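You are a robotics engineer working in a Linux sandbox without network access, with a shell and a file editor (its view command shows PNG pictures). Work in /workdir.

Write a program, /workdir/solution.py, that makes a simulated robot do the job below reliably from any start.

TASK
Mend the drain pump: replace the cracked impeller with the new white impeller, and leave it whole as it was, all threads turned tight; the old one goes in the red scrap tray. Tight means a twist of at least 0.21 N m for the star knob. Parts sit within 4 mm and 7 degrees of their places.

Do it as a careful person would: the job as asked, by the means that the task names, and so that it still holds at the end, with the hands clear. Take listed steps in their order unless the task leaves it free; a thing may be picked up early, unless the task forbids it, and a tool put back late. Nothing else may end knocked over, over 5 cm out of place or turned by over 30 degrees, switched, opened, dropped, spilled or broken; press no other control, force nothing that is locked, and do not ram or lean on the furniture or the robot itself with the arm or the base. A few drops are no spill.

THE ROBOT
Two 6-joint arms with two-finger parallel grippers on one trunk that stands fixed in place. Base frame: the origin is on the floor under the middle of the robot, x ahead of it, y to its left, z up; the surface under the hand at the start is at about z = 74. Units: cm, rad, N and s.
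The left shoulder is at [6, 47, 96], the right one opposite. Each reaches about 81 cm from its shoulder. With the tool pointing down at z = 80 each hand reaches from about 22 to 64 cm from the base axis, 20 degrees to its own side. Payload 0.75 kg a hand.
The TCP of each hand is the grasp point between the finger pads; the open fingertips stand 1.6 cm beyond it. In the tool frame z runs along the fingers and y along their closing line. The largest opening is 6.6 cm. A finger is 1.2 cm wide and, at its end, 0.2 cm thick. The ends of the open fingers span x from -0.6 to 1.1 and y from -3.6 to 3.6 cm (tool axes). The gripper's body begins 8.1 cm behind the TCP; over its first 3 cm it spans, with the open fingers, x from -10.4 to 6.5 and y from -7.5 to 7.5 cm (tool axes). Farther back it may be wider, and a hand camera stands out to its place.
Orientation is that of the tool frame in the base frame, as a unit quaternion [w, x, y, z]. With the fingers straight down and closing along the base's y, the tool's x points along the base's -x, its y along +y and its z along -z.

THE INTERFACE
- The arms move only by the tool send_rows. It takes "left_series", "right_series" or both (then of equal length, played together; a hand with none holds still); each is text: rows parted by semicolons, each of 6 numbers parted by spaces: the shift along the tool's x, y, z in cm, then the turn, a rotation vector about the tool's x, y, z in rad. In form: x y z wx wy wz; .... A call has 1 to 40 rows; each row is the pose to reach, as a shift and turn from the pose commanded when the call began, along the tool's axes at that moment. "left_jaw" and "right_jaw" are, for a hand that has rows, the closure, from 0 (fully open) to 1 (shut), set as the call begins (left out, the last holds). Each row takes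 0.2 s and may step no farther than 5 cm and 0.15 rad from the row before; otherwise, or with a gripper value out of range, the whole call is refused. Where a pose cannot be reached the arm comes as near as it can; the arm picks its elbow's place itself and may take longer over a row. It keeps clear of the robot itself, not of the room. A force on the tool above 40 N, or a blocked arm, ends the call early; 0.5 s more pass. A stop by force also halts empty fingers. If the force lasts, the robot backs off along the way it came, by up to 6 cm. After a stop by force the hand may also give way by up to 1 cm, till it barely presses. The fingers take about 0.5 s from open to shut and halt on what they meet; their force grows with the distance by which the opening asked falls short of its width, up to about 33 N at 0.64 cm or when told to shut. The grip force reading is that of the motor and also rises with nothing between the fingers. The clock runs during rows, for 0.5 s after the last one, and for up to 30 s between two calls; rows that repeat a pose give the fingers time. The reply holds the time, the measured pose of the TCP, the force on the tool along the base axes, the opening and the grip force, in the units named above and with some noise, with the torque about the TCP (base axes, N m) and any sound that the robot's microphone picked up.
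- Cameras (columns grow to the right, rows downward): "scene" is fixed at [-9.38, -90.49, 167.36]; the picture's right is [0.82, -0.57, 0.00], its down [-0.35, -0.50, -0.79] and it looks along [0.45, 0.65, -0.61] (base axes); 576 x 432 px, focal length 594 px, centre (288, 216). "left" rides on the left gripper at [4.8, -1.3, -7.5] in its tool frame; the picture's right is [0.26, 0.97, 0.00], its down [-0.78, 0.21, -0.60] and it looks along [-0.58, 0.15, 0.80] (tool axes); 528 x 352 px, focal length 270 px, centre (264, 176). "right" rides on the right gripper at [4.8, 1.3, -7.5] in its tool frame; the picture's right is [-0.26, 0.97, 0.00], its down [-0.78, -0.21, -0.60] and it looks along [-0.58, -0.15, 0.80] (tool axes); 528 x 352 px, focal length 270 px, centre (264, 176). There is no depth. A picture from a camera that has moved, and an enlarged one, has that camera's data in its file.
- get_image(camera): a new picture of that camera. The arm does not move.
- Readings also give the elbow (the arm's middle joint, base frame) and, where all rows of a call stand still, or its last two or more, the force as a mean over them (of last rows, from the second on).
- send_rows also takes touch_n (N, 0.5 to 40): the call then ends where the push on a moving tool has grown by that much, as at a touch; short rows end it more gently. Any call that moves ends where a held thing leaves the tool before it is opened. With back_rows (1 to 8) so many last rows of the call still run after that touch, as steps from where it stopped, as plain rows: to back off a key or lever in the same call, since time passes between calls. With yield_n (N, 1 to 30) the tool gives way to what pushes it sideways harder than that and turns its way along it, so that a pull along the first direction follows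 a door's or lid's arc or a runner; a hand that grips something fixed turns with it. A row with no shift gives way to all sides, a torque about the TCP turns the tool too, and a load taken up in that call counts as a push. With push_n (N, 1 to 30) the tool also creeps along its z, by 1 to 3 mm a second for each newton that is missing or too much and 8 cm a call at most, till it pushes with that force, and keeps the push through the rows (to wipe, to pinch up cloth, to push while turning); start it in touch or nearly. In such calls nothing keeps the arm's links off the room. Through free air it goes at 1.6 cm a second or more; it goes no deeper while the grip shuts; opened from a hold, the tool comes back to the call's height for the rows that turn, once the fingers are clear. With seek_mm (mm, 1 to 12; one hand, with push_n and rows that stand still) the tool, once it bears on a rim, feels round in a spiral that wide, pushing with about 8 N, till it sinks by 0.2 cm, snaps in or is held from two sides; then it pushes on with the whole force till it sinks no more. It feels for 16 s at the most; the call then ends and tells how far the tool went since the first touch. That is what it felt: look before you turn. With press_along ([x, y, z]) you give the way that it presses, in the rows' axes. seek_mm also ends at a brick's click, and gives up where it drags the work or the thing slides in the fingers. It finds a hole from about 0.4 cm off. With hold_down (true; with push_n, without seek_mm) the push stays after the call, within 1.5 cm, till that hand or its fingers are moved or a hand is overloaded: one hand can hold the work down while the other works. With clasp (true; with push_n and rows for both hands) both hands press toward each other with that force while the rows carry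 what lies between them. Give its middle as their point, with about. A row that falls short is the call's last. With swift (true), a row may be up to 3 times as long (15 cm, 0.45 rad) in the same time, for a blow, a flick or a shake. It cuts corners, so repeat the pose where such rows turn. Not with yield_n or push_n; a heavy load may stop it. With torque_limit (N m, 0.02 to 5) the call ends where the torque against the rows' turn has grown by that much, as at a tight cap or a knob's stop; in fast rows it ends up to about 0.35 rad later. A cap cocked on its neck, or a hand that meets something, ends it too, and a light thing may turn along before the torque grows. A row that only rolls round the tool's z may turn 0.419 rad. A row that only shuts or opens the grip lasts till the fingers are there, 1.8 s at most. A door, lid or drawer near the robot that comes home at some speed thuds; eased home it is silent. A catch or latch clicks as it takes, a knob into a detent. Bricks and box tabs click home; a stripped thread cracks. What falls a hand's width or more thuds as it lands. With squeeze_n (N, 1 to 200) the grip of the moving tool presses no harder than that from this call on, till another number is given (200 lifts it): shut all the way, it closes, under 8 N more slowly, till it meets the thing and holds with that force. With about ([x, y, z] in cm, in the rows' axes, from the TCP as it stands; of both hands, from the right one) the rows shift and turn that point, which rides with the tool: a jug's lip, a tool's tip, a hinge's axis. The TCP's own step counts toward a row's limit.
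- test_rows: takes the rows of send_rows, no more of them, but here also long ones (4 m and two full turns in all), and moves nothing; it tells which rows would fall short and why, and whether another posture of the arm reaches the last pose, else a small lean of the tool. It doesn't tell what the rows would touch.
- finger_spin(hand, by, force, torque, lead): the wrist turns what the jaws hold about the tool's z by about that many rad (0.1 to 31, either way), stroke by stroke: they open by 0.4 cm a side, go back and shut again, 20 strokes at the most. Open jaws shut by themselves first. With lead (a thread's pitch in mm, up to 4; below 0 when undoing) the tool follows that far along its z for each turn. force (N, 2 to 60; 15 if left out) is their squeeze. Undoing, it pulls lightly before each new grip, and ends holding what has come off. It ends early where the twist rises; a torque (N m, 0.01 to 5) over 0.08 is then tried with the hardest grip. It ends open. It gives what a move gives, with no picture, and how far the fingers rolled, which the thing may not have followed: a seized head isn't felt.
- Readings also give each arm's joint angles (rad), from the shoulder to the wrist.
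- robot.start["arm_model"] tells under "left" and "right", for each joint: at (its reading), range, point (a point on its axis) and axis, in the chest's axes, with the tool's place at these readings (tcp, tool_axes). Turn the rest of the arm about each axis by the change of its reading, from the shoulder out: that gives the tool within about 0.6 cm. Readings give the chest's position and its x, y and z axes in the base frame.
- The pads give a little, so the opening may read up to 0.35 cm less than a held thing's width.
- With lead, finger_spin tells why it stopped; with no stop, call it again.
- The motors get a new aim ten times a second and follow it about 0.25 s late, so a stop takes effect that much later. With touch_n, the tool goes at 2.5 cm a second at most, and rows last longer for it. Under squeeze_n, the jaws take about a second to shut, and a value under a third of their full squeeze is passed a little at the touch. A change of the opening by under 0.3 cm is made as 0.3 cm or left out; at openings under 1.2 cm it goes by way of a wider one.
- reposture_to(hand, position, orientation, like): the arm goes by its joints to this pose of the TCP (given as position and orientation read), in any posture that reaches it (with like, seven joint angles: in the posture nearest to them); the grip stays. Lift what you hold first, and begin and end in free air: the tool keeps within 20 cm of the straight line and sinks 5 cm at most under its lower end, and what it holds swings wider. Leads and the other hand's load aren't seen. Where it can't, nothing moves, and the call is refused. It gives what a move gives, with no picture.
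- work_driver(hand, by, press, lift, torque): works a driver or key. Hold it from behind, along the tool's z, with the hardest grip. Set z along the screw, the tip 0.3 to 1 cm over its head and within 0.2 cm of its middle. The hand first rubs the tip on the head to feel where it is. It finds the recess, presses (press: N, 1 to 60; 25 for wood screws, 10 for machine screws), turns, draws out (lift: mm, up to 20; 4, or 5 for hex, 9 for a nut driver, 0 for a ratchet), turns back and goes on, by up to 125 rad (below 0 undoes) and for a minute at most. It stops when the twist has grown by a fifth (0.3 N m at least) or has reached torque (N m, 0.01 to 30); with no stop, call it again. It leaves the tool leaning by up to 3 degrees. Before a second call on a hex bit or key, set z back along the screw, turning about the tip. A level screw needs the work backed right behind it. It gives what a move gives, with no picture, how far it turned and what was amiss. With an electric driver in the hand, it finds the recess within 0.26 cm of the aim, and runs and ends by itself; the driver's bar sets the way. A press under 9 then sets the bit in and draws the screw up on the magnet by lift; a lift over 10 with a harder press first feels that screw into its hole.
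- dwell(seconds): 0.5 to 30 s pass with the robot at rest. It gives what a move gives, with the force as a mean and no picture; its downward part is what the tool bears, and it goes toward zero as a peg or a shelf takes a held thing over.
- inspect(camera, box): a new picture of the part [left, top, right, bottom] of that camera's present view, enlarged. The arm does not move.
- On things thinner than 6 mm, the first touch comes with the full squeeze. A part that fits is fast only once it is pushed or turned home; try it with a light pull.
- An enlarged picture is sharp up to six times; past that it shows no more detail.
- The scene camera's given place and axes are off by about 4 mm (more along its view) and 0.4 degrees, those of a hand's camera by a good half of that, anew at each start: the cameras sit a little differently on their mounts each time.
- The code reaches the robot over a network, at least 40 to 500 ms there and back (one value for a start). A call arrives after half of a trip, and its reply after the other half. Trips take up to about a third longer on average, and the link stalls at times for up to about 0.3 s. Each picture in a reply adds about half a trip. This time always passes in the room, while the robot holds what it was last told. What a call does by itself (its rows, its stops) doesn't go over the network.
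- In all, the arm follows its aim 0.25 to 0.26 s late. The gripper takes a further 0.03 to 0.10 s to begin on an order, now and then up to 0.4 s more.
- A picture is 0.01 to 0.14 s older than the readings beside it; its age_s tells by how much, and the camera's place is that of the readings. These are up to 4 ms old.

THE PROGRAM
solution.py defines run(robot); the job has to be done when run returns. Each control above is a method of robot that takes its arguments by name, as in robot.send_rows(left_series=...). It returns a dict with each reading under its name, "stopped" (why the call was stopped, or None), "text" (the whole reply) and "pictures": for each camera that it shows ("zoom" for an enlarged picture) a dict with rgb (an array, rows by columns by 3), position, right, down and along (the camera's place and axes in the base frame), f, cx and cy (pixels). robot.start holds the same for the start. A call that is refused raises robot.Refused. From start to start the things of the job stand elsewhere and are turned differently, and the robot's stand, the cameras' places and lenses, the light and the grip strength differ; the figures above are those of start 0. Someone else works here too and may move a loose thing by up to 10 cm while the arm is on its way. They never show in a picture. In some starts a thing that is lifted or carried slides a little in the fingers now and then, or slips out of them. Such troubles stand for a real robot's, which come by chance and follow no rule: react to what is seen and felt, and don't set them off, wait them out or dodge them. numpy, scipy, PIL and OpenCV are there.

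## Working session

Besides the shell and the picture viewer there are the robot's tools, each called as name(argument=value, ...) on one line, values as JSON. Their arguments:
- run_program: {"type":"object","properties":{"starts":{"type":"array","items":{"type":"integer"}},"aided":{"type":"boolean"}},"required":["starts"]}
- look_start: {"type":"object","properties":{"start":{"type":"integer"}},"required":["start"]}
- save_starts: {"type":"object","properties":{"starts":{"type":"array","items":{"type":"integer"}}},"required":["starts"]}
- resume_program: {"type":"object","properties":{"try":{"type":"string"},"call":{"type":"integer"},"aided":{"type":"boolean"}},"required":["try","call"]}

Start 0 reads:
time: 0.0
left_position: [33.13, 12.3, 102.89]
left_orientation: [-0.007, 0.002, 1.0, 0.01]
left_force: [1.1, 0.3, -1.0]
left_moment: [0.01, 0.0, -0.02]
left_finger_gap: 6.59
left_gripper_force: 0.2
left_joint angles: [0.908, 0.298, 0.0, 1.274, 0.0, 1.592, 0.902]
left_elbow: [14.9, 35.6, 122.91]
right_position: [26.43, -11.79, 106.92]
right_orientation: [-0.005, -0.003, 1.0, -0.01]
right_force: [0.8, -0.2, -0.2]
right_moment: [0.01, -0.02, 0.04]
right_finger_gap: 6.59
right_gripper_force: 0.0
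right_joint angles: [1.045, 0.18, 0.0, 1.309, 0.0, 1.676, 1.04]
right_elbow: [11.59, -37.3, 124.4]
chest position: [-0.0, 0.02, 96.0]
chest axes: [[1.0, 0.0, 0.0], [0.0, 1.0, 0.0], [0.0, 0.0, 1.0]]
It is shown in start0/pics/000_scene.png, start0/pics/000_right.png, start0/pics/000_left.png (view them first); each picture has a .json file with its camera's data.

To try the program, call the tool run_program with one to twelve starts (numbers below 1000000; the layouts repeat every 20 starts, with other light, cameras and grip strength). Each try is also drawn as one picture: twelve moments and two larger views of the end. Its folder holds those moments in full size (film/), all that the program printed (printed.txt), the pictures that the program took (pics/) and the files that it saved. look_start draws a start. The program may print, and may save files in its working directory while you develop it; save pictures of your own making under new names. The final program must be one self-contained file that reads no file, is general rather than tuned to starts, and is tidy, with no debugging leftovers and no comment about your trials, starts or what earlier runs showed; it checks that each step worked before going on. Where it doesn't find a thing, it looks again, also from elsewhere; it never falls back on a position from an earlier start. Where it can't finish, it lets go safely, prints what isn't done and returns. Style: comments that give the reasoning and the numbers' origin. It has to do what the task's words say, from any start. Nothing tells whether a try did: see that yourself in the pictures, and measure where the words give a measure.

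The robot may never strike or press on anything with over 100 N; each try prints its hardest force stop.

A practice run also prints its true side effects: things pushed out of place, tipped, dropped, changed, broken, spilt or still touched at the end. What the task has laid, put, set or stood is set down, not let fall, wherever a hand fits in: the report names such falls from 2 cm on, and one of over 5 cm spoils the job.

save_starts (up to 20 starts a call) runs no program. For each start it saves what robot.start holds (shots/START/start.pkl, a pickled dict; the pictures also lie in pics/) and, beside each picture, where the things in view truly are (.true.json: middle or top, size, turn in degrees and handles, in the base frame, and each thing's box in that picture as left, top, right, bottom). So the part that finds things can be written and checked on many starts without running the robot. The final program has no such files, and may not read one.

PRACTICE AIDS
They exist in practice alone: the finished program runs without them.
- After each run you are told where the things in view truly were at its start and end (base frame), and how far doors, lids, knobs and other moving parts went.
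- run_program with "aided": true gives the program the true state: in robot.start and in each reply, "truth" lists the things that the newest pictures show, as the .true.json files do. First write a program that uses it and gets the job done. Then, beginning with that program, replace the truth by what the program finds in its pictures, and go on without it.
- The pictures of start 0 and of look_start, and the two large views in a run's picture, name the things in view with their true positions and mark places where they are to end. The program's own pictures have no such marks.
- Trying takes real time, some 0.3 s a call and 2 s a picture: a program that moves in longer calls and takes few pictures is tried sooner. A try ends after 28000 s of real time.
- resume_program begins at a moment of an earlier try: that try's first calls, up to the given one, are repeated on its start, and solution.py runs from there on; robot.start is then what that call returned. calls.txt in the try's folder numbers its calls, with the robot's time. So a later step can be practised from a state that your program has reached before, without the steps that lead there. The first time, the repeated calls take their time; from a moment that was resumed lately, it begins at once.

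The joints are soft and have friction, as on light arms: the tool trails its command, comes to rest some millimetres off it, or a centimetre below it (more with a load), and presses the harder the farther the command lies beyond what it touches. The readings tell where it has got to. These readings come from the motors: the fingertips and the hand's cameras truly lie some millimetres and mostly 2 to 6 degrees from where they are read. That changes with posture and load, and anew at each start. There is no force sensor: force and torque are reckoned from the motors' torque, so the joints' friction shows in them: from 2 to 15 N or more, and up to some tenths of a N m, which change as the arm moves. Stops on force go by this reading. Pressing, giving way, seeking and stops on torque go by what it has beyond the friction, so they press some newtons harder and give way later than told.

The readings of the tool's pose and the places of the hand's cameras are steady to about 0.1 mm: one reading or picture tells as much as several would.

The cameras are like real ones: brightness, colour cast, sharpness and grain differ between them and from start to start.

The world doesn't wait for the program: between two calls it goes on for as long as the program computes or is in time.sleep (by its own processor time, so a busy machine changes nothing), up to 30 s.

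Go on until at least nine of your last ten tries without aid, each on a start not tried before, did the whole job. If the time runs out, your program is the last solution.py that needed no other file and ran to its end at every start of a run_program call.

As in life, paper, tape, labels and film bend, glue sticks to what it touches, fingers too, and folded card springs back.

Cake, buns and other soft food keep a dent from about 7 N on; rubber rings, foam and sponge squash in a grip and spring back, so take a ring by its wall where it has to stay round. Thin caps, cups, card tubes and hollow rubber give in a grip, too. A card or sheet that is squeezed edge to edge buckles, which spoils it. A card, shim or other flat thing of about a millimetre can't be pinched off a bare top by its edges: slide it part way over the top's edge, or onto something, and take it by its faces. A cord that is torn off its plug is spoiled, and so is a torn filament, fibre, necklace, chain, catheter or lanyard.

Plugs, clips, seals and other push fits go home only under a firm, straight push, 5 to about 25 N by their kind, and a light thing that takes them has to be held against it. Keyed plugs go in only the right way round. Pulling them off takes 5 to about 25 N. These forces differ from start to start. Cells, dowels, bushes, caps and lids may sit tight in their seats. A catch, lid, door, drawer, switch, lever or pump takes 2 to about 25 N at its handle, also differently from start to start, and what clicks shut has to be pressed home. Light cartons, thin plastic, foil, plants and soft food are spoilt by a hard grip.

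```bash
cd /workdir; ls -laR . | head -50; cat start0/pics/*.json; nproc; free -g; python3 -V
```

```text
.:
total 16
drwxr-xr-x  4 agent agent 4096 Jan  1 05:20 .
drwxr-xr-x 22 root  root  4096 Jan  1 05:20 ..
drwxr-xr-x  2 agent agent 4096 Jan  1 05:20 pics
drwxr-xr-x  3 agent agent 4096 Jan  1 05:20 start0

./pics:
total 8
drwxr-xr-x 2 agent agent 4096 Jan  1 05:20 .
drwxr-xr-x 4 agent agent 4096 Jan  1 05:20 ..

./start0:
total 12
drwxr-xr-x 3 agent agent 4096 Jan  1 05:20 .
drwxr-xr-x 4 agent agent 4096 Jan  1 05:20 ..
drwxr-xr-x 2 agent agent 4096 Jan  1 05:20 pics

./start0/pics:
total 920
drwxr-xr-x 2 agent agent   4096 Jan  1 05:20 .
drwxr-xr-x 3 agent agent   4096 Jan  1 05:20 ..
-rw-r--r-- 1 agent agent    194 Jan  1  1970 000_left.json
-rw-r--r-- 1 agent agent 258316 Jan  1  1970 000_left.png
-rw-r--r-- 1 agent agent    198 Jan  1  1970 000_right.json
-rw-r--r-- 1 agent agent 282553 Jan  1  1970 000_right.png
-rw-r--r-- 1 agent agent    195 Jan  1  1970 000_scene.json
-rw-r--r-- 1 agent agent 372902 Jan  1  1970 000_scene.png
{"position": [28.56, 10.89, 110.43], "right": [-0.2521, 0.9675, 0.021], "down": [0.7836, 0.1913, 0.591], "along": [0.5678, 0.1655, -0.8064], "f": 270.2, "cx": 264.0, "cy": 176.0, "age_s": 0.023}{"position": [21.74, -10.37, 114.45], "right": [0.2514, 0.9676, -0.021], "down": [0.7822, -0.1903, 0.5932], "along": [0.5701, -0.1656, -0.8047], "f": 270.2, "cx": 264.0, "cy": 176.0, "age_s": 0.016}{"position": [-9.38, -90.49, 167.36], "right": [0.821, -0.5709, 0.0], "down": [-0.3483, -0.5009, -0.7923], "along": [0.4523, 0.6505, -0.6101], "f": 593.5, "cx": 288.0, "cy": 216.0, "age_s": 0.04}2
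               total        used        free      shared  buff/cache   available
Mem:               3           0           3           0           0           3
Swap:              0           0           0
Python 3.13.15
```

View /workdir/start0/pics/000_scene.png

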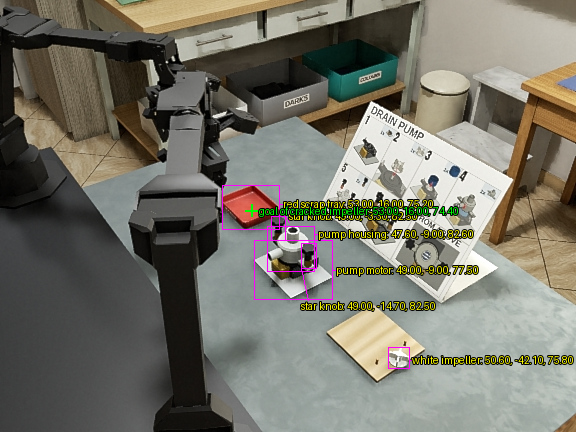

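View /workdir/start0/pics/000_right.png

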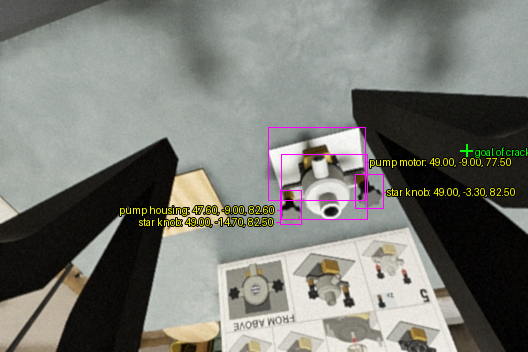

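View /workdir/start0/pics/000_left.png

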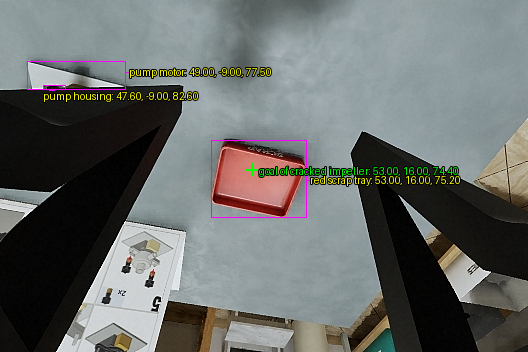

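save_starts(starts=[0,1,2,3,4,5,6,7,8,9,10,11,12,13,14,15,16,17,18,19])

```text
shots/0: start.pkl, pics/000_scene.true.json, pics/000_right.true.json, pics/000_left.true.json
shots/1: start.pkl, pics/000_scene.true.json, pics/000_right.true.json, pics/000_left.true.json
shots/2: start.pkl, pics/000_scene.true.json, pics/000_right.true.json, pics/000_left.true.json
shots/3: start.pkl, pics/000_scene.true.json, pics/000_right.true.json, pics/000_left.true.json
shots/4: start.pkl, pics/000_scene.true.json, pics/000_right.true.json, pics/000_left.true.json
shots/5: start.pkl, pics/000_scene.true.json, pics/000_right.true.json, pics/000_left.true.json
shots/6: start.pkl, pics/000_scene.true.json, pics/000_right.true.json, pics/000_left.true.json
shots/7: start.pkl, pics/000_scene.true.json, pics/000_right.true.json, pics/000_left.true.json
shots/8: start.pkl, pics/000_scene.true.json, pics/000_right.true.json, pics/000_left.true.json
shots/9: start.pkl, pics/000_scene.true.json, pics/000_right.true.json, pics/000_left.true.json
shots/10: start.pkl, pics/000_scene.true.json, pics/000_right.true.json, pics/000_left.true.json
shots/11: start.pkl, pics/000_scene.true.json, pics/000_right.true.json, pics/000_left.true.json
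shots/12: start.pkl, pics/000_scene.true.json, pics/000_right.true.json, pics/000_left.true.json
shots/13: start.pkl, pics/000_scene.true.json, pics/000_right.true.json, pics/000_left.true.json
shots/14: start.pkl, pics/000_scene.true.json, pics/000_right.true.json, pics/000_left.true.json
shots/15: start.pkl, pics/000_scene.true.json, pics/000_right.true.json, pics/000_left.true.json
shots/16: start.pkl, pics/000_scene.true.json, pics/000_right.true.json, pics/000_left.true.json
shots/17: start.pkl, pics/000_scene.true.json, pics/000_right.true.json, pics/000_left.true.json
shots/18: start.pkl, pics/000_scene.true.json, pics/000_right.true.json, pics/000_left.true.json
shots/19: start.pkl, pics/000_scene.true.json, pics/000_right.true.json, pics/000_left.true.json
```

```bash
cd /workdir; ls shots/0 shots/0/pics; cat shots/0/pics/000_scene.true.json; echo; python3 -c "
import pickle
s=pickle.load(open('shots/0/start.pkl','rb'))
for k,v in s.items():
    if k=='pictures':
        for c,p in v.items(): print(c,{a:(b if a!='rgb' else b.shape) for a,b in p.items()})
    else: print(k,':',v)
"; pip list 2>/dev/null
```

```text
shots/0:
pics
start.pkl

shots/0/pics:
000_left.json
000_left.png
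000_left.true.json
000_right.json
000_right.png
000_right.true.json
000_scene.json
000_scene.png
000_scene.true.json
{"time_s": 0.0, "things": [{"name": "pump motor", "centre": [49.0, -9.0, 77.5], "size": [15.0, 11.6, 7.0], "yaw": -90.0, "tilt": 0, "foot_top_z": [74.0, 81.0], "box": [254, 240, 332, 299]}, {"name": "pump housing", "centre": [47.6, -9.0, 82.6], "size": [13.4, 9.6, 6.6], "yaw": -90.0, "tilt": 0, "foot_top_z": [79.3, 85.9], "box": [267, 226, 314, 271]}, {"name": "white impeller", "centre": [50.6, -42.1, 75.8], "size": [3.8, 3.8, 2.0], "yaw": -54.0, "tilt": 0, "foot_top_z": [74.8, 76.8], "box": [388, 347, 409, 368]}, {"name": "star knob", "centre": [49.0, -3.3, 82.5], "size": [3.2, 3.1, 5.1], "yaw": -90.0, "tilt": 0, "foot_top_z": [80.0, 85.1], "box": [271, 216, 285, 240]}, {"name": "star knob", "centre": [49.0, -14.7, 82.5], "size": [3.2, 3.1, 5.1], "yaw": -90.0, "tilt": 0, "foot_top_z": [80.0, 85.1], "box": [301, 243, 316, 268]}, {"name": "scrap", "top": [53.0, 16.0, 74.4], "size": [12.4, 10.4], "yaw": -90.0}, {"name": "red scrap tray", "centre": [53.0, 16.0, 75.2], "size": [13.0, 11.0, 2.5], "yaw": -90.0, "tilt": 0, "foot_top_z": [74.0, 76.5], "box": [222, 185, 279, 229]}]}
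stopped : None
text : time: 0.0
left_position: [33.13, 12.3, 102.89]
left_orientation: [-0.007, 0.002, 1.0, 0.01]
left_force: [1.1, 0.3, -1.0]
left_moment: [0.01, 0.0, -0.02]
left_finger_gap: 6.59
left_gripper_force: 0.2
left_joint angles: [0.908, 0.298, 0.0, 1.274, 0.0, 1.592, 0.902]
left_elbow: [14.9, 35.6, 122.91]
right_position: [26.43, -11.79, 106.92]
right_orientation: [-0.005, -0.003, 1.0, -0.01]
right_force: [0.8, -0.2, -0.2]
right_moment: [0.01, -0.02, 0.04]
right_finger_gap: 6.59
right_gripper_force: 0.0
right_joint angles: [1.045, 0.18, 0.0, 1.309, 0.0, 1.676, 1.04]
right_elbow: [11.59, -37.3, 124.4]
chest position: [-0.0, 0.02, 96.0]
chest axes: [[1.0, 0.0, 0.0], [0.0, 1.0, 0.0], [0.0, 0.0, 1.0]]
time : 0.0
left_position : [33.13, 12.3, 102.89]
left_orientation : [-0.007, 0.002, 1.0, 0.01]
left_force : [1.1, 0.3, -1.0]
left_moment : [0.01, 0.0, -0.02]
left_finger_gap : 6.59
left_gripper_force : 0.2
left_joint angles : [0.908, 0.298, 0.0, 1.274, 0.0, 1.592, 0.902]
left_elbow : [14.9, 35.6, 122.91]
right_position : [26.43, -11.79, 106.92]
right_orientation : [-0.005, -0.003, 1.0, -0.01]
right_force : [0.8, -0.2, -0.2]
right_moment : [0.01, -0.02, 0.04]
right_finger_gap : 6.59
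right_gripper_force : 0.0
right_joint angles : [1.045, 0.18, 0.0, 1.309, 0.0, 1.676, 1.04]
right_elbow : [11.59, -37.3, 124.4]
chest position : [-0.0, 0.02, 96.0]
chest axes : [[1.0, 0.0, 0.0], [0.0, 1.0, 0.0], [0.0, 0.0, 1.0]]
scene {'position': array([ -9.38, -90.49, 167.36]), 'right': array([ 0.821 , -0.5709,  0.    ]), 'down': array([-0.3483, -0.5009, -0.7923]), 'along': array([ 0.4523,  0.6505, -0.6101]), 'f': 593.5, 'cx': 288.0, 'cy': 216.0, 'age_s': 0.04, 'rgb': (432, 576, 3)}
right {'position': array([ 21.74, -10.37, 114.45]), 'right': array([ 0.2514,  0.9676, -0.021 ]), 'down': array([ 0.7822, -0.1903,  0.5932]), 'along': array([ 0.5701, -0.1656, -0.8047]), 'f': 270.2, 'cx': 264.0, 'cy': 176.0, 'age_s': 0.016, 'rgb': (352, 528, 3)}
left {'position': array([ 28.56,  10.89, 110.43]), 'right': array([-0.2521,  0.9675,  0.021 ]), 'down': array([0.7836, 0.1913, 0.591 ]), 'along': array([ 0.5678,  0.1655, -0.8064]), 'f': 270.2, 'cx': 264.0, 'cy': 176.0, 'age_s': 0.023, 'rgb': (352, 528, 3)}
arm_model : {'left': {'at': [0.9074, 0.29828, 0.00017, 1.27479, 0.00017, 1.59226, 0.90303], 'range': [[-3.05433, 3.05433], [-1.81514, 1.22173], [0.0, 0.0], [0.03491, 3.10669], [-3.05433, 3.05433], [-1.8326, 2.19911], [-3.05433, 3.05433]], 'point': [[6.0, 47.0, -4.81], [6.0, 47.0, 0.0], [6.0, 47.0, 0.0], [14.93, 35.57, 26.93], [27.25, 19.81, 26.88], [33.41, 11.93, 26.86], [33.25, 12.13, 16.39]], 'axis': [[0.0, 0.0, -1.0], [0.7879, 0.6158, 0.0], [0.0, 0.0, 0.0], [0.7879, 0.6158, 0.0], [-0.6158, 0.7879, 0.0022], [0.7879, 0.6158, -0.0002], [0.0147, -0.0185, 0.9997]], 'slides': [False, False, False, False, False, False, False], 'tcp': [33.12, 12.3, 6.89], 'tool_axes': [[-0.9999, 0.0034, 0.014], [0.0037, 0.9998, 0.0185], [-0.0139, 0.0185, -0.9997]]}, 'right': {'at': [1.04528, 0.18012, 0.0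, 1.309, 0.0007, 1.67482, 1.03969], 'range': [[-3.05433, 3.05433], [-1.81514, 1.22173], [0.0, 0.0], [0.03491, 3.10669], [-3.05433, 3.05433], [-1.8326, 2.19911], [-3.05433, 3.05433]], 'point': [[6.0, -47.0, -4.8], [6.0, -47.0, 0.0], [6.0, -47.0, 0.0], [11.63, -37.28, 28.45], [21.63, -20.04, 30.08], [26.63, -11.42, 30.9], [26.51, -11.62, 20.43]], 'axis': [[0.0, 0.0, 1.0], [-0.8651, 0.5017, 0.0], [0.0, 0.0, 0.0], [-0.8651, 0.5017, 0.0], [0.5, 0.8622, 0.0816], [-0.8651, 0.5016, 0.0006], [-0.0117, -0.019, -0.9998]], 'slides': [False, False, False, False, False, False, False], 'tcp': [26.41, -11.8, 10.93], 'tool_axes': [[-0.9999, -0.0048, 0.011], [-0.005, 0.9998, -0.0189], [-0.0109, -0.019, -0.9998]]}}
```

```bash
cd /workdir; python3 -c "
import json,pickle
for i in range(20):
    s=pickle.load(open(f'shots/{i}/start.pkl','rb'))
    print('---',i,s['left_position'],s['right_position'],s['chest position'],s['pictures']['scene']['position'],s['pictures']['scene']['f'], s['arm_model']['right']['point'][1])
    seen=set()
    for c in ['scene','left','right']:
        t=json.load(open(f'shots/{i}/pics/000_{c}.true.json'))
        for o in t['things']:
            key=(o['name'],tuple(o.get('centre',o.get('top'))))
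            if key in seen: continue
            seen.add(key)
            print('  ',c,o['name'],o.get('centre',o.get('top')),o['size'],o['yaw'],o.get('foot_top_z'))
"
python3 -c "
from PIL import Image
import pickle
for part in range(2):
    W=Image.new('RGB',(576*3,432*4))
    for j,i in enumerate(range(part*10,part*10+10)):
        s=pickle.load(open(f'/workdir/shots/{i}/start.pkl','rb'))
        W.paste(Image.fromarray(s['pictures']['scene']['rgb']),((j%3)*576,(j//3)*432))
    W.save(f'/workdir/m{part}.png')
"
```

```text
--- 0 [33.13, 12.3, 102.89] [26.43, -11.79, 106.92] [-0.0, 0.02, 96.0] [ -9.38 -90.49 167.36] 593.5 [6.0, -47.0, 0.0]
   scene pump motor [49.0, -9.0, 77.5] [15.0, 11.6, 7.0] -90.0 [74.0, 81.0]
   scene pump housing [47.6, -9.0, 82.6] [13.4, 9.6, 6.6] -90.0 [79.3, 85.9]
   scene white impeller [50.6, -42.1, 75.8] [3.8, 3.8, 2.0] -54.0 [74.8, 76.8]
   scene star knob [49.0, -3.3, 82.5] [3.2, 3.1, 5.1] -90.0 [80.0, 85.1]
   scene star knob [49.0, -14.7, 82.5] [3.2, 3.1, 5.1] -90.0 [80.0, 85.1]
   scene scrap [53.0, 16.0, 74.4] [12.4, 10.4] -90.0 None
   scene red scrap tray [53.0, 16.0, 75.2] [13.0, 11.0, 2.5] -90.0 [74.0, 76.5]
--- 1 [34.25, 8.66, 100.25] [35.52, -21.95, 102.64] [-0.02, 0.01, 96.01] [ 21.22 -73.9  145.9 ] 452.1 [6.0, -47.0, 0.0]
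   scene pump motor [49.0, -9.0, 77.5] [15.0, 11.6, 7.0] -90.0 [74.0, 81.0]
   scene pump housing [47.6, -9.0, 82.6] [13.4, 9.6, 6.6] -90.0 [79.3, 85.9]
   scene white impeller [54.8, -41.1, 75.8] [3.8, 3.8, 2.0] 92.0 [74.8, 76.8]
   scene star knob [49.0, -3.3, 82.5] [3.2, 3.1, 5.1] -90.0 [80.0, 85.1]
   scene star knob [49.0, -14.7, 82.5] [3.2, 3.1, 5.1] -90.0 [80.0, 85.1]
   scene scrap [53.0, 16.0, 74.4] [12.4, 10.4] -90.0 None
   scene red scrap tray [53.0, 16.0, 75.2] [13.0, 11.0, 2.5] -90.0 [74.0, 76.5]
   scene spares board [52.1, -35.0, 75.1] [15.0, 13.0, 2.2] -87.0 [74.0, 76.2]
--- 2 [33.71, 10.68, 100.3] [35.98, -21.12, 103.14] [0.01, 0.01, 96.01] [ 34.89  55.01 147.18] 556.7 [6.0, -47.0, 0.0]
   scene pump motor [49.0, -9.0, 77.5] [15.0, 11.6, 7.0] -90.0 [74.0, 81.0]
   scene pump housing [47.6, -9.0, 82.6] [13.4, 9.6, 6.6] -90.0 [79.3, 85.9]
   scene white impeller [53.0, -30.5, 75.8] [3.8, 3.8, 2.0] -90.0 [74.8, 76.8]
   scene star knob [49.0, -3.3, 82.5] [3.2, 3.1, 5.1] -90.0 [80.0, 85.1]
   scene star knob [49.0, -14.7, 82.5] [3.2, 3.1, 5.1] -90.0 [80.0, 85.1]
   scene scrap [53.0, 16.0, 74.4] [12.4, 10.4] -90.0 None
   scene red scrap tray [53.0, 16.0, 75.2] [13.0, 11.0, 2.5] -90.0 [74.0, 76.5]
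   scene spares board [53.0, -34.0, 75.1] [15.0, 13.0, 2.2] -90.0 [74.0, 76.2]
--- 3 [32.93, 12.82, 103.09] [38.9, -22.23, 100.36] [0.0, -0.01, 96.0] [ 25.46 -22.09 173.88] 578.9 [6.0, -47.0, 0.0]
   scene pump motor [49.0, -9.0, 77.5] [15.0, 11.6, 7.0] -90.0 [74.0, 81.0]
   scene lint guard [49.0, -9.0, 80.7] [5.1, 5.1, 2.9] -90.0 [79.3, 82.2]
   scene pump housing [47.6, -9.0, 82.6] [13.4, 9.6, 6.6] -90.0 [79.3, 85.9]
   scene white impeller [50.7, -35.8, 75.8] [3.8, 3.8, 2.0] -169.0 [74.8, 76.8]
   scene star knob [49.0, -3.3, 82.5] [3.2, 3.1, 5.1] -90.0 [80.0, 85.1]
   scene star knob [49.0, -14.7, 82.5] [3.2, 3.1, 5.1] -90.0 [80.0, 85.1]
   scene scrap [53.0, 16.0, 74.4] [12.4, 10.4] -90.0 None
   scene spares board [53.0, -34.0, 75.1] [15.0, 13.0, 2.2] -90.0 [74.0, 76.2]
   scene red scrap tray [53.0, 16.0, 75.2] [13.0, 11.0, 2.5] -90.0 [74.0, 76.5]
   scene drain pump leaflet [77.5, -15.3, 87.3] [42.0, 19.3, 26.5] -84.0 [74.0, 100.5]
--- 4 [33.28, 11.95, 104.88] [26.16, -12.36, 107.76] [-0.01, 0.01, 96.0] [ 17.32 -98.94 166.76] 593.5 [6.0, -47.0, 0.0]
   scene pump motor [49.0, -9.0, 77.5] [15.0, 11.6, 7.0] -90.0 [74.0, 81.0]
   scene pump housing [47.6, -9.0, 82.6] [13.4, 9.6, 6.6] -90.0 [79.3, 85.9]
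   scene white impeller [46.5, -37.2, 75.8] [3.8, 3.8, 2.0] 45.0 [74.8, 76.8]
   scene star knob [49.0, -3.3, 82.5] [3.2, 3.1, 5.1] -90.0 [80.0, 85.1]
   scene star knob [49.0, -14.7, 82.5] [3.2, 3.1, 5.1] -90.0 [80.0, 85.1]
   scene scrap [53.0, 16.0, 74.4] [12.4, 10.4] -90.0 None
   scene red scrap tray [53.0, 16.0, 75.2] [13.0, 11.0, 2.5] -90.0 [74.0, 76.5]
--- 5 [34.91, 4.91, 100.16] [38.04, -32.37, 106.97] [0.01, -0.02, 96.0] [ -61.32 -135.5   230.41] 593.5 [6.0, -47.0, 0.0]
   scene pump motor [49.0, -19.0, 77.5] [15.0, 11.6, 7.0] -90.0 [74.0, 81.0]
   scene pump housing [47.6, -19.0, 82.6] [13.4, 9.6, 6.6] -90.0 [79.3, 85.9]
   scene white impeller [39.6, -45.7, 75.0] [3.8, 3.8, 2.0] -74.0 [74.0, 76.0]
   scene star knob [49.0, -13.3, 82.5] [3.2, 3.1, 5.1] -90.0 [80.0, 85.1]
   scene star knob [49.0, -24.7, 82.5] [3.2, 3.1, 5.1] -90.0 [80.0, 85.1]
   scene scrap [53.0, 6.0, 74.4] [12.4, 10.4] -90.0 None
   scene red scrap tray [53.0, 6.0, 75.2] [13.0, 11.0, 2.5] -90.0 [74.0, 76.5]
   scene spares board [56.0, -48.0, 75.1] [15.0, 13.0, 2.2] -82.0 [74.0, 76.2]
--- 6 [28.08, 7.07, 107.74] [26.29, -12.0, 109.11] [-0.01, -0.01, 96.0] [  5.94 -60.65 146.77] 488.5 [6.0, -47.0, 0.0]
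   scene pump motor [49.0, -9.0, 77.5] [15.0, 11.6, 7.0] -90.0 [74.0, 81.0]
   scene pump housing [47.6, -9.0, 82.6] [13.4, 9.6, 6.6] -90.0 [79.3, 85.9]
   scene white impeller [46.1, -36.7, 75.7] [3.8, 3.8, 2.0] -78.0 [73.8, 77.6]
   scene star knob [49.0, -3.3, 82.5] [3.2, 3.1, 5.1] -90.0 [80.0, 85.1]
   scene star knob [49.0, -14.7, 82.5] [3.2, 3.1, 5.1] -90.0 [80.0, 85.1]
   scene scrap [53.0, 16.0, 74.4] [12.4, 10.4] -90.0 None
   scene red scrap tray [53.0, 16.0, 75.2] [13.0, 11.0, 2.5] -90.0 [74.0, 76.5]
--- 7 [28.07, 7.11, 107.48] [30.74, -17.57, 110.84] [-0.01, -0.0, 95.99] [ 34.87  53.94 148.77] 570.4 [6.0, -47.0, 0.0]
   scene pump motor [49.0, -9.0, 77.5] [15.0, 11.6, 7.0] -90.0 [74.0, 81.0]
   scene pump housing [47.6, -9.0, 82.6] [13.4, 9.6, 6.6] -90.0 [79.3, 85.9]
   scene white impeller [53.0, -30.9, 75.8] [3.8, 3.8, 2.0] -91.0 [74.8, 76.8]
   scene star knob [49.0, -3.3, 82.5] [3.2, 3.1, 5.1] -90.0 [80.0, 85.1]
   scene star knob [49.0, -14.7, 82.5] [3.2, 3.1, 5.1] -90.0 [80.0, 85.1]
   scene scrap [53.0, 16.0, 74.4] [12.4, 10.4] -90.0 None
   scene red scrap tray [53.0, 16.0, 75.2] [13.0, 11.0, 2.5] -90.0 [74.0, 76.5]
--- 8 [28.18, 6.51, 104.08] [32.91, -25.83, 107.5] [0.0, 0.01, 96.0] [ 33.4  -84.74 145.28] 429.1 [6.0, -47.0, 0.0]
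   scene pump motor [49.0, -19.0, 77.5] [15.0, 11.6, 7.0] -90.0 [74.0, 81.0]
   scene pump housing [47.6, -19.0, 82.6] [13.4, 9.6, 6.6] -90.0 [79.3, 85.9]
   scene white impeller [50.7, -48.3, 75.8] [3.8, 3.8, 2.0] -166.0 [74.8, 76.8]
   scene star knob [49.0, -13.3, 82.5] [3.2, 3.1, 5.1] -90.0 [80.0, 85.1]
   scene star knob [49.0, -24.7, 82.5] [3.2, 3.1, 5.1] -90.0 [80.0, 85.1]
   scene scrap [53.0, 6.0, 74.4] [12.4, 10.4] -90.0 None
   scene red scrap tray [53.0, 6.0, 75.2] [13.0, 11.0, 2.5] -90.0 [74.0, 76.5]
   scene spares board [52.1, -46.7, 75.1] [15.0, 13.0, 2.2] -95.0 [74.0, 76.2]
--- 9 [33.49, 11.25, 100.31] [37.7, -17.9, 100.35] [0.0, 0.02, 96.0] [  13.14 -110.02  153.19] 593.5 [6.0, -47.0, 0.0]
   scene pump motor [49.0, -9.0, 77.5] [15.0, 11.6, 7.0] -90.0 [74.0, 81.0]
   scene pump housing [47.6, -9.0, 82.6] [13.4, 9.6, 6.6] -90.0 [79.3, 85.9]
   scene white impeller [54.4, -40.5, 75.8] [3.8, 3.8, 2.0] 70.0 [74.8, 76.8]
   scene star knob [49.0, -3.3, 82.5] [3.2, 3.1, 5.1] -90.0 [80.0, 85.1]
   scene star knob [49.0, -14.7, 82.5] [3.2, 3.1, 5.1] -90.0 [80.0, 85.1]
   scene scrap [53.0, 16.0, 74.4] [12.4, 10.4] -90.0 None
   scene red scrap tray [53.0, 16.0, 75.2] [13.0, 11.0, 2.5] -90.0 [74.0, 76.5]
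   scene spares board [51.0, -38.1, 75.1] [15.0, 13.0, 2.2] -101.0 [74.0, 76.2]
--- 10 [39.67, 12.91, 96.69] [31.14, -16.73, 108.98] [0.01, -0.01, 95.98] [ -4.57 -93.3  155.1 ] 593.5 [6.0, -47.0, 0.0]
   scene pump motor [49.0, -9.0, 77.5] [15.0, 11.6, 7.0] -90.0 [74.0, 81.0]
   scene pump housing [47.6, -9.0, 82.6] [13.4, 9.6, 6.6] -90.0 [79.3, 85.9]
   scene white impeller [53.0, -30.5, 75.8] [3.8, 3.8, 2.0] -90.0 [74.8, 76.8]
   scene star knob [49.0, -3.3, 82.5] [3.2, 3.1, 5.1] -90.0 [80.0, 85.1]
   scene star knob [49.0, -14.7, 82.5] [3.2, 3.1, 5.1] -90.0 [80.0, 85.1]
   scene scrap [50.4, 20.2, 74.4] [12.4, 10.4] -92.0 None
   scene red scrap tray [50.4, 20.2, 75.2] [13.0, 11.0, 2.5] -92.0 [74.0, 76.5]
   scene spares board [53.0, -34.0, 75.1] [15.0, 13.0, 2.2] -90.0 [74.0, 76.2]
--- 11 [33.89, 9.87, 100.27] [33.54, -24.92, 106.26] [0.01, 0.01, 96.0] [ 18.83 -72.98 143.51] 457.1 [6.0, -47.0, 0.0]
   scene pump motor [54.0, -14.0, 77.5] [15.0, 11.6, 7.0] -90.0 [74.0, 81.0]
   scene pump housing [52.6, -14.0, 82.6] [13.4, 9.6, 6.6] -90.0 [79.3, 85.9]
   scene white impeller [52.3, -40.9, 75.8] [3.8, 3.8, 2.0] -22.0 [74.8, 76.8]
   scene star knob [54.0, -8.3, 82.5] [3.2, 3.1, 5.1] -90.0 [80.0, 85.1]
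   scene star knob [54.0, -19.7, 82.5] [3.2, 3.1, 5.1] -90.0 [80.0, 85.1]
   scene scrap [58.0, 11.0, 74.4] [12.4, 10.4] -90.0 None
   scene red scrap tray [58.0, 11.0, 75.2] [13.0, 11.0, 2.5] -90.0 [74.0, 76.5]
   scene spares board [58.0, -39.0, 75.1] [15.0, 13.0, 2.2] -90.0 [74.0, 76.2]
--- 12 [28.19, 6.56, 104.53] [32.81, -25.84, 105.74] [0.01, 0.01, 96.01] [ 34.53 -81.41 143.58] 467.5 [6.0, -47.0, 0.0]
   scene pump motor [49.0, -14.0, 77.5] [15.0, 11.6, 7.0] -90.0 [74.0, 81.0]
   scene pump housing [47.6, -14.0, 82.6] [13.4, 9.6, 6.6] -90.0 [79.3, 85.9]
   scene white impeller [53.1, -45.5, 75.8] [3.8, 3.8, 2.0] -71.0 [74.8, 76.8]
   scene star knob [49.0, -8.3, 82.5] [3.2, 3.1, 5.1] -90.0 [80.0, 85.1]
   scene star knob [49.0, -19.7, 82.5] [3.2, 3.1, 5.1] -90.0 [80.0, 85.1]
   scene scrap [52.6, 15.1, 74.4] [12.4, 10.4] -85.0 None
   scene spares board [51.7, -41.3, 75.1] [15.0, 13.0, 2.2] -91.0 [74.0, 76.2]
   scene red scrap tray [52.6, 15.1, 75.2] [13.0, 11.0, 2.5] -85.0 [74.0, 76.5]
--- 13 [34.5, 7.29, 100.16] [43.0, -40.53, 105.18] [0.01, -0.02, 95.98] [  -8.41 -122.85  200.48] 593.5 [6.0, -47.0, 0.0]
   scene pump motor [49.0, -19.0, 77.5] [15.0, 11.6, 7.0] -90.0 [74.0, 81.0]
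   scene pump housing [47.6, -19.0, 82.6] [13.4, 9.6, 6.6] -90.0 [79.3, 85.9]
   scene white impeller [57.9, -46.7, 75.8] [3.8, 3.8, 2.0] -157.0 [74.8, 76.8]
   scene star knob [49.0, -13.3, 82.5] [3.2, 3.1, 5.1] -90.0 [80.0, 85.1]
   scene star knob [49.0, -24.7, 82.5] [3.2, 3.1, 5.1] -90.0 [80.0, 85.1]
   scene scrap [53.0, 6.0, 74.4] [12.4, 10.4] -90.0 None
   scene red scrap tray [53.0, 6.0, 75.2] [13.0, 11.0, 2.5] -90.0 [74.0, 76.5]
   scene spares board [53.0, -44.0, 75.1] [15.0, 13.0, 2.2] -90.0 [74.0, 76.2]
   scene drain pump leaflet [78.5, -24.8, 87.3] [42.0, 19.3, 26.5] -95.0 [74.0, 100.5]
--- 14 [32.37, 14.25, 100.42] [32.36, -14.04, 101.12] [0.0, 0.01, 96.0] [ 22.1  -62.59 151.59] 571.1 [6.0, -47.0, 0.0]
   scene pump motor [49.0, -9.0, 77.5] [15.0, 11.6, 7.0] -90.0 [74.0, 81.0]
   scene pump housing [47.6, -9.0, 82.6] [13.4, 9.6, 6.6] -90.0 [79.3, 85.9]
   scene white impeller [53.0, -30.5, 75.8] [3.8, 3.8, 2.0] -90.0 [74.8, 76.8]
   scene star knob [49.0, -3.3, 82.5] [3.2, 3.1, 5.1] -90.0 [80.0, 85.1]
   scene star knob [49.0, -14.7, 82.5] [3.2, 3.1, 5.1] -90.0 [80.0, 85.1]
   scene scrap [51.4, 20.8, 74.4] [12.4, 10.4] -78.0 None
   scene red scrap tray [51.4, 20.8, 75.2] [13.0, 11.0, 2.5] -78.0 [74.0, 76.5]
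   scene spares board [53.0, -34.0, 75.1] [15.0, 13.0, 2.2] -90.0 [74.0, 76.2]
--- 15 [33.09, 12.51, 104.8] [31.33, -16.36, 109.72] [-0.0, -0.01, 96.01] [ 19.63 -64.85 151.97] 451.6 [6.0, -47.0, 0.0]
   scene pump motor [49.0, -9.0, 77.5] [15.0, 11.6, 7.0] -90.0 [74.0, 81.0]
   scene pump housing [47.6, -9.0, 82.6] [13.4, 9.6, 6.6] -90.0 [79.3, 85.9]
   scene white impeller [51.8, -38.6, 75.8] [3.8, 3.8, 2.0] -96.0 [74.8, 76.8]
   scene star knob [49.0, -3.3, 82.5] [3.2, 3.1, 5.1] -90.0 [80.0, 85.1]
   scene star knob [49.0, -14.7, 82.5] [3.2, 3.1, 5.1] -90.0 [80.0, 85.1]
   scene scrap [53.0, 16.0, 74.4] [12.4, 10.4] -90.0 None
   scene red scrap tray [53.0, 16.0, 75.2] [13.0, 11.0, 2.5] -90.0 [74.0, 76.5]
   scene spares board [50.8, -36.4, 75.1] [15.0, 13.0, 2.2] -80.0 [74.0, 76.2]
--- 16 [34.42, 7.9, 103.54] [42.59, -33.32, 103.04] [-0.01, -0.0, 95.99] [ 28.44  -5.96 176.48] 561.9 [6.0, -47.0, 0.0]
   scene pump motor [49.0, -14.0, 77.5] [15.0, 11.6, 7.0] -90.0 [74.0, 81.0]
   scene lint guard [49.0, -14.0, 80.7] [5.1, 5.1, 2.9] -90.0 [79.3, 82.2]
   scene pump housing [47.6, -14.0, 82.6] [13.4, 9.6, 6.6] -90.0 [79.3, 85.9]
   scene white impeller [53.0, -35.5, 75.8] [3.8, 3.8, 2.0] -90.0 [74.8, 76.8]
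   scene star knob [49.0, -8.3, 82.5] [3.2, 3.1, 5.1] -90.0 [80.0, 85.1]
   scene star knob [49.0, -19.7, 82.5] [3.2, 3.1, 5.1] -90.0 [80.0, 85.1]
   scene scrap [53.0, 11.0, 74.4] [12.4, 10.4] -90.0 None
   scene spares board [53.0, -39.0, 75.1] [15.0, 13.0, 2.2] -90.0 [74.0, 76.2]
   scene red scrap tray [53.0, 11.0, 75.2] [13.0, 11.0, 2.5] -90.0 [74.0, 76.5]
   scene drain pump leaflet [78.3, -22.8, 87.3] [42.0, 19.3, 26.5] -91.0 [74.0, 100.5]
--- 17 [33.6, 10.85, 100.26] [26.48, -11.62, 108.91] [0.0, 0.02, 96.02] [ 27.55  61.34 135.56] 550.5 [6.0, -47.0, 0.0]
   scene pump motor [49.0, -9.0, 77.5] [15.0, 11.6, 7.0] -90.0 [74.0, 81.0]
   scene pump housing [47.6, -9.0, 82.6] [13.4, 9.6, 6.6] -90.0 [79.3, 85.9]
   scene white impeller [50.7, -41.6, 75.8] [3.8, 3.8, 2.0] 116.0 [74.8, 76.8]
   scene star knob [49.0, -3.3, 82.5] [3.2, 3.1, 5.1] -90.0 [80.0, 85.1]
   scene star knob [49.0, -14.7, 82.5] [3.2, 3.1, 5.1] -90.0 [80.0, 85.1]
   scene scrap [53.0, 16.0, 74.4] [12.4, 10.4] -90.0 None
   scene red scrap tray [53.0, 16.0, 75.2] [13.0, 11.0, 2.5] -90.0 [74.0, 76.5]
--- 18 [34.87, 5.35, 100.2] [31.32, -16.51, 105.53] [0.01, 0.01, 95.99] [ 16.69 -82.29 188.93] 593.5 [6.0, -47.0, 0.0]
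   scene pump motor [49.0, -14.0, 77.5] [15.0, 11.6, 7.0] -90.0 [74.0, 81.0]
   scene pump housing [47.6, -14.0, 82.6] [13.4, 9.6, 6.6] -90.0 [79.3, 85.9]
   scene white impeller [56.4, -45.3, 75.8] [3.8, 3.8, 2.0] 106.0 [74.8, 76.8]
   scene star knob [49.0, -8.3, 82.5] [3.2, 3.1, 5.1] -90.0 [80.0, 85.1]
   scene star knob [49.0, -19.7, 82.5] [3.2, 3.1, 5.1] -90.0 [80.0, 85.1]
   scene scrap [53.0, 11.0, 74.4] [12.4, 10.4] -90.0 None
   scene red scrap tray [53.0, 11.0, 75.2] [13.0, 11.0, 2.5] -90.0 [74.0, 76.5]
   scene spares board [52.8, -40.6, 75.1] [15.0, 13.0, 2.2] -92.0 [74.0, 76.2]
--- 19 [34.77, 6.03, 102.89] [34.07, -24.21, 109.36] [0.01, 0.01, 95.98] [ 13.69 -64.29 144.88] 593.5 [6.0, -47.0, 0.0]
   scene pump motor [49.0, -14.0, 77.5] [15.0, 11.6, 7.0] -90.0 [74.0, 81.0]
   scene pump housing [47.6, -14.0, 82.6] [13.4, 9.6, 6.6] -90.0 [79.3, 85.9]
   scene white impeller [53.0, -35.5, 75.8] [3.8, 3.8, 2.0] -90.0 [74.8, 76.8]
   scene star knob [49.0, -8.3, 82.5] [3.2, 3.1, 5.1] -90.0 [80.0, 85.1]
   scene star knob [49.0, -19.7, 82.5] [3.2, 3.1, 5.1] -90.0 [80.0, 85.1]
   scene scrap [53.0, 11.0, 74.4] [12.4, 10.4] -90.0 None
   scene red scrap tray [53.0, 11.0, 75.2] [13.0, 11.0, 2.5] -90.0 [74.0, 76.5]
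   scene spares board [53.0, -39.0, 75.1] [15.0, 13.0, 2.2] -90.0 [74.0, 76.2]
```

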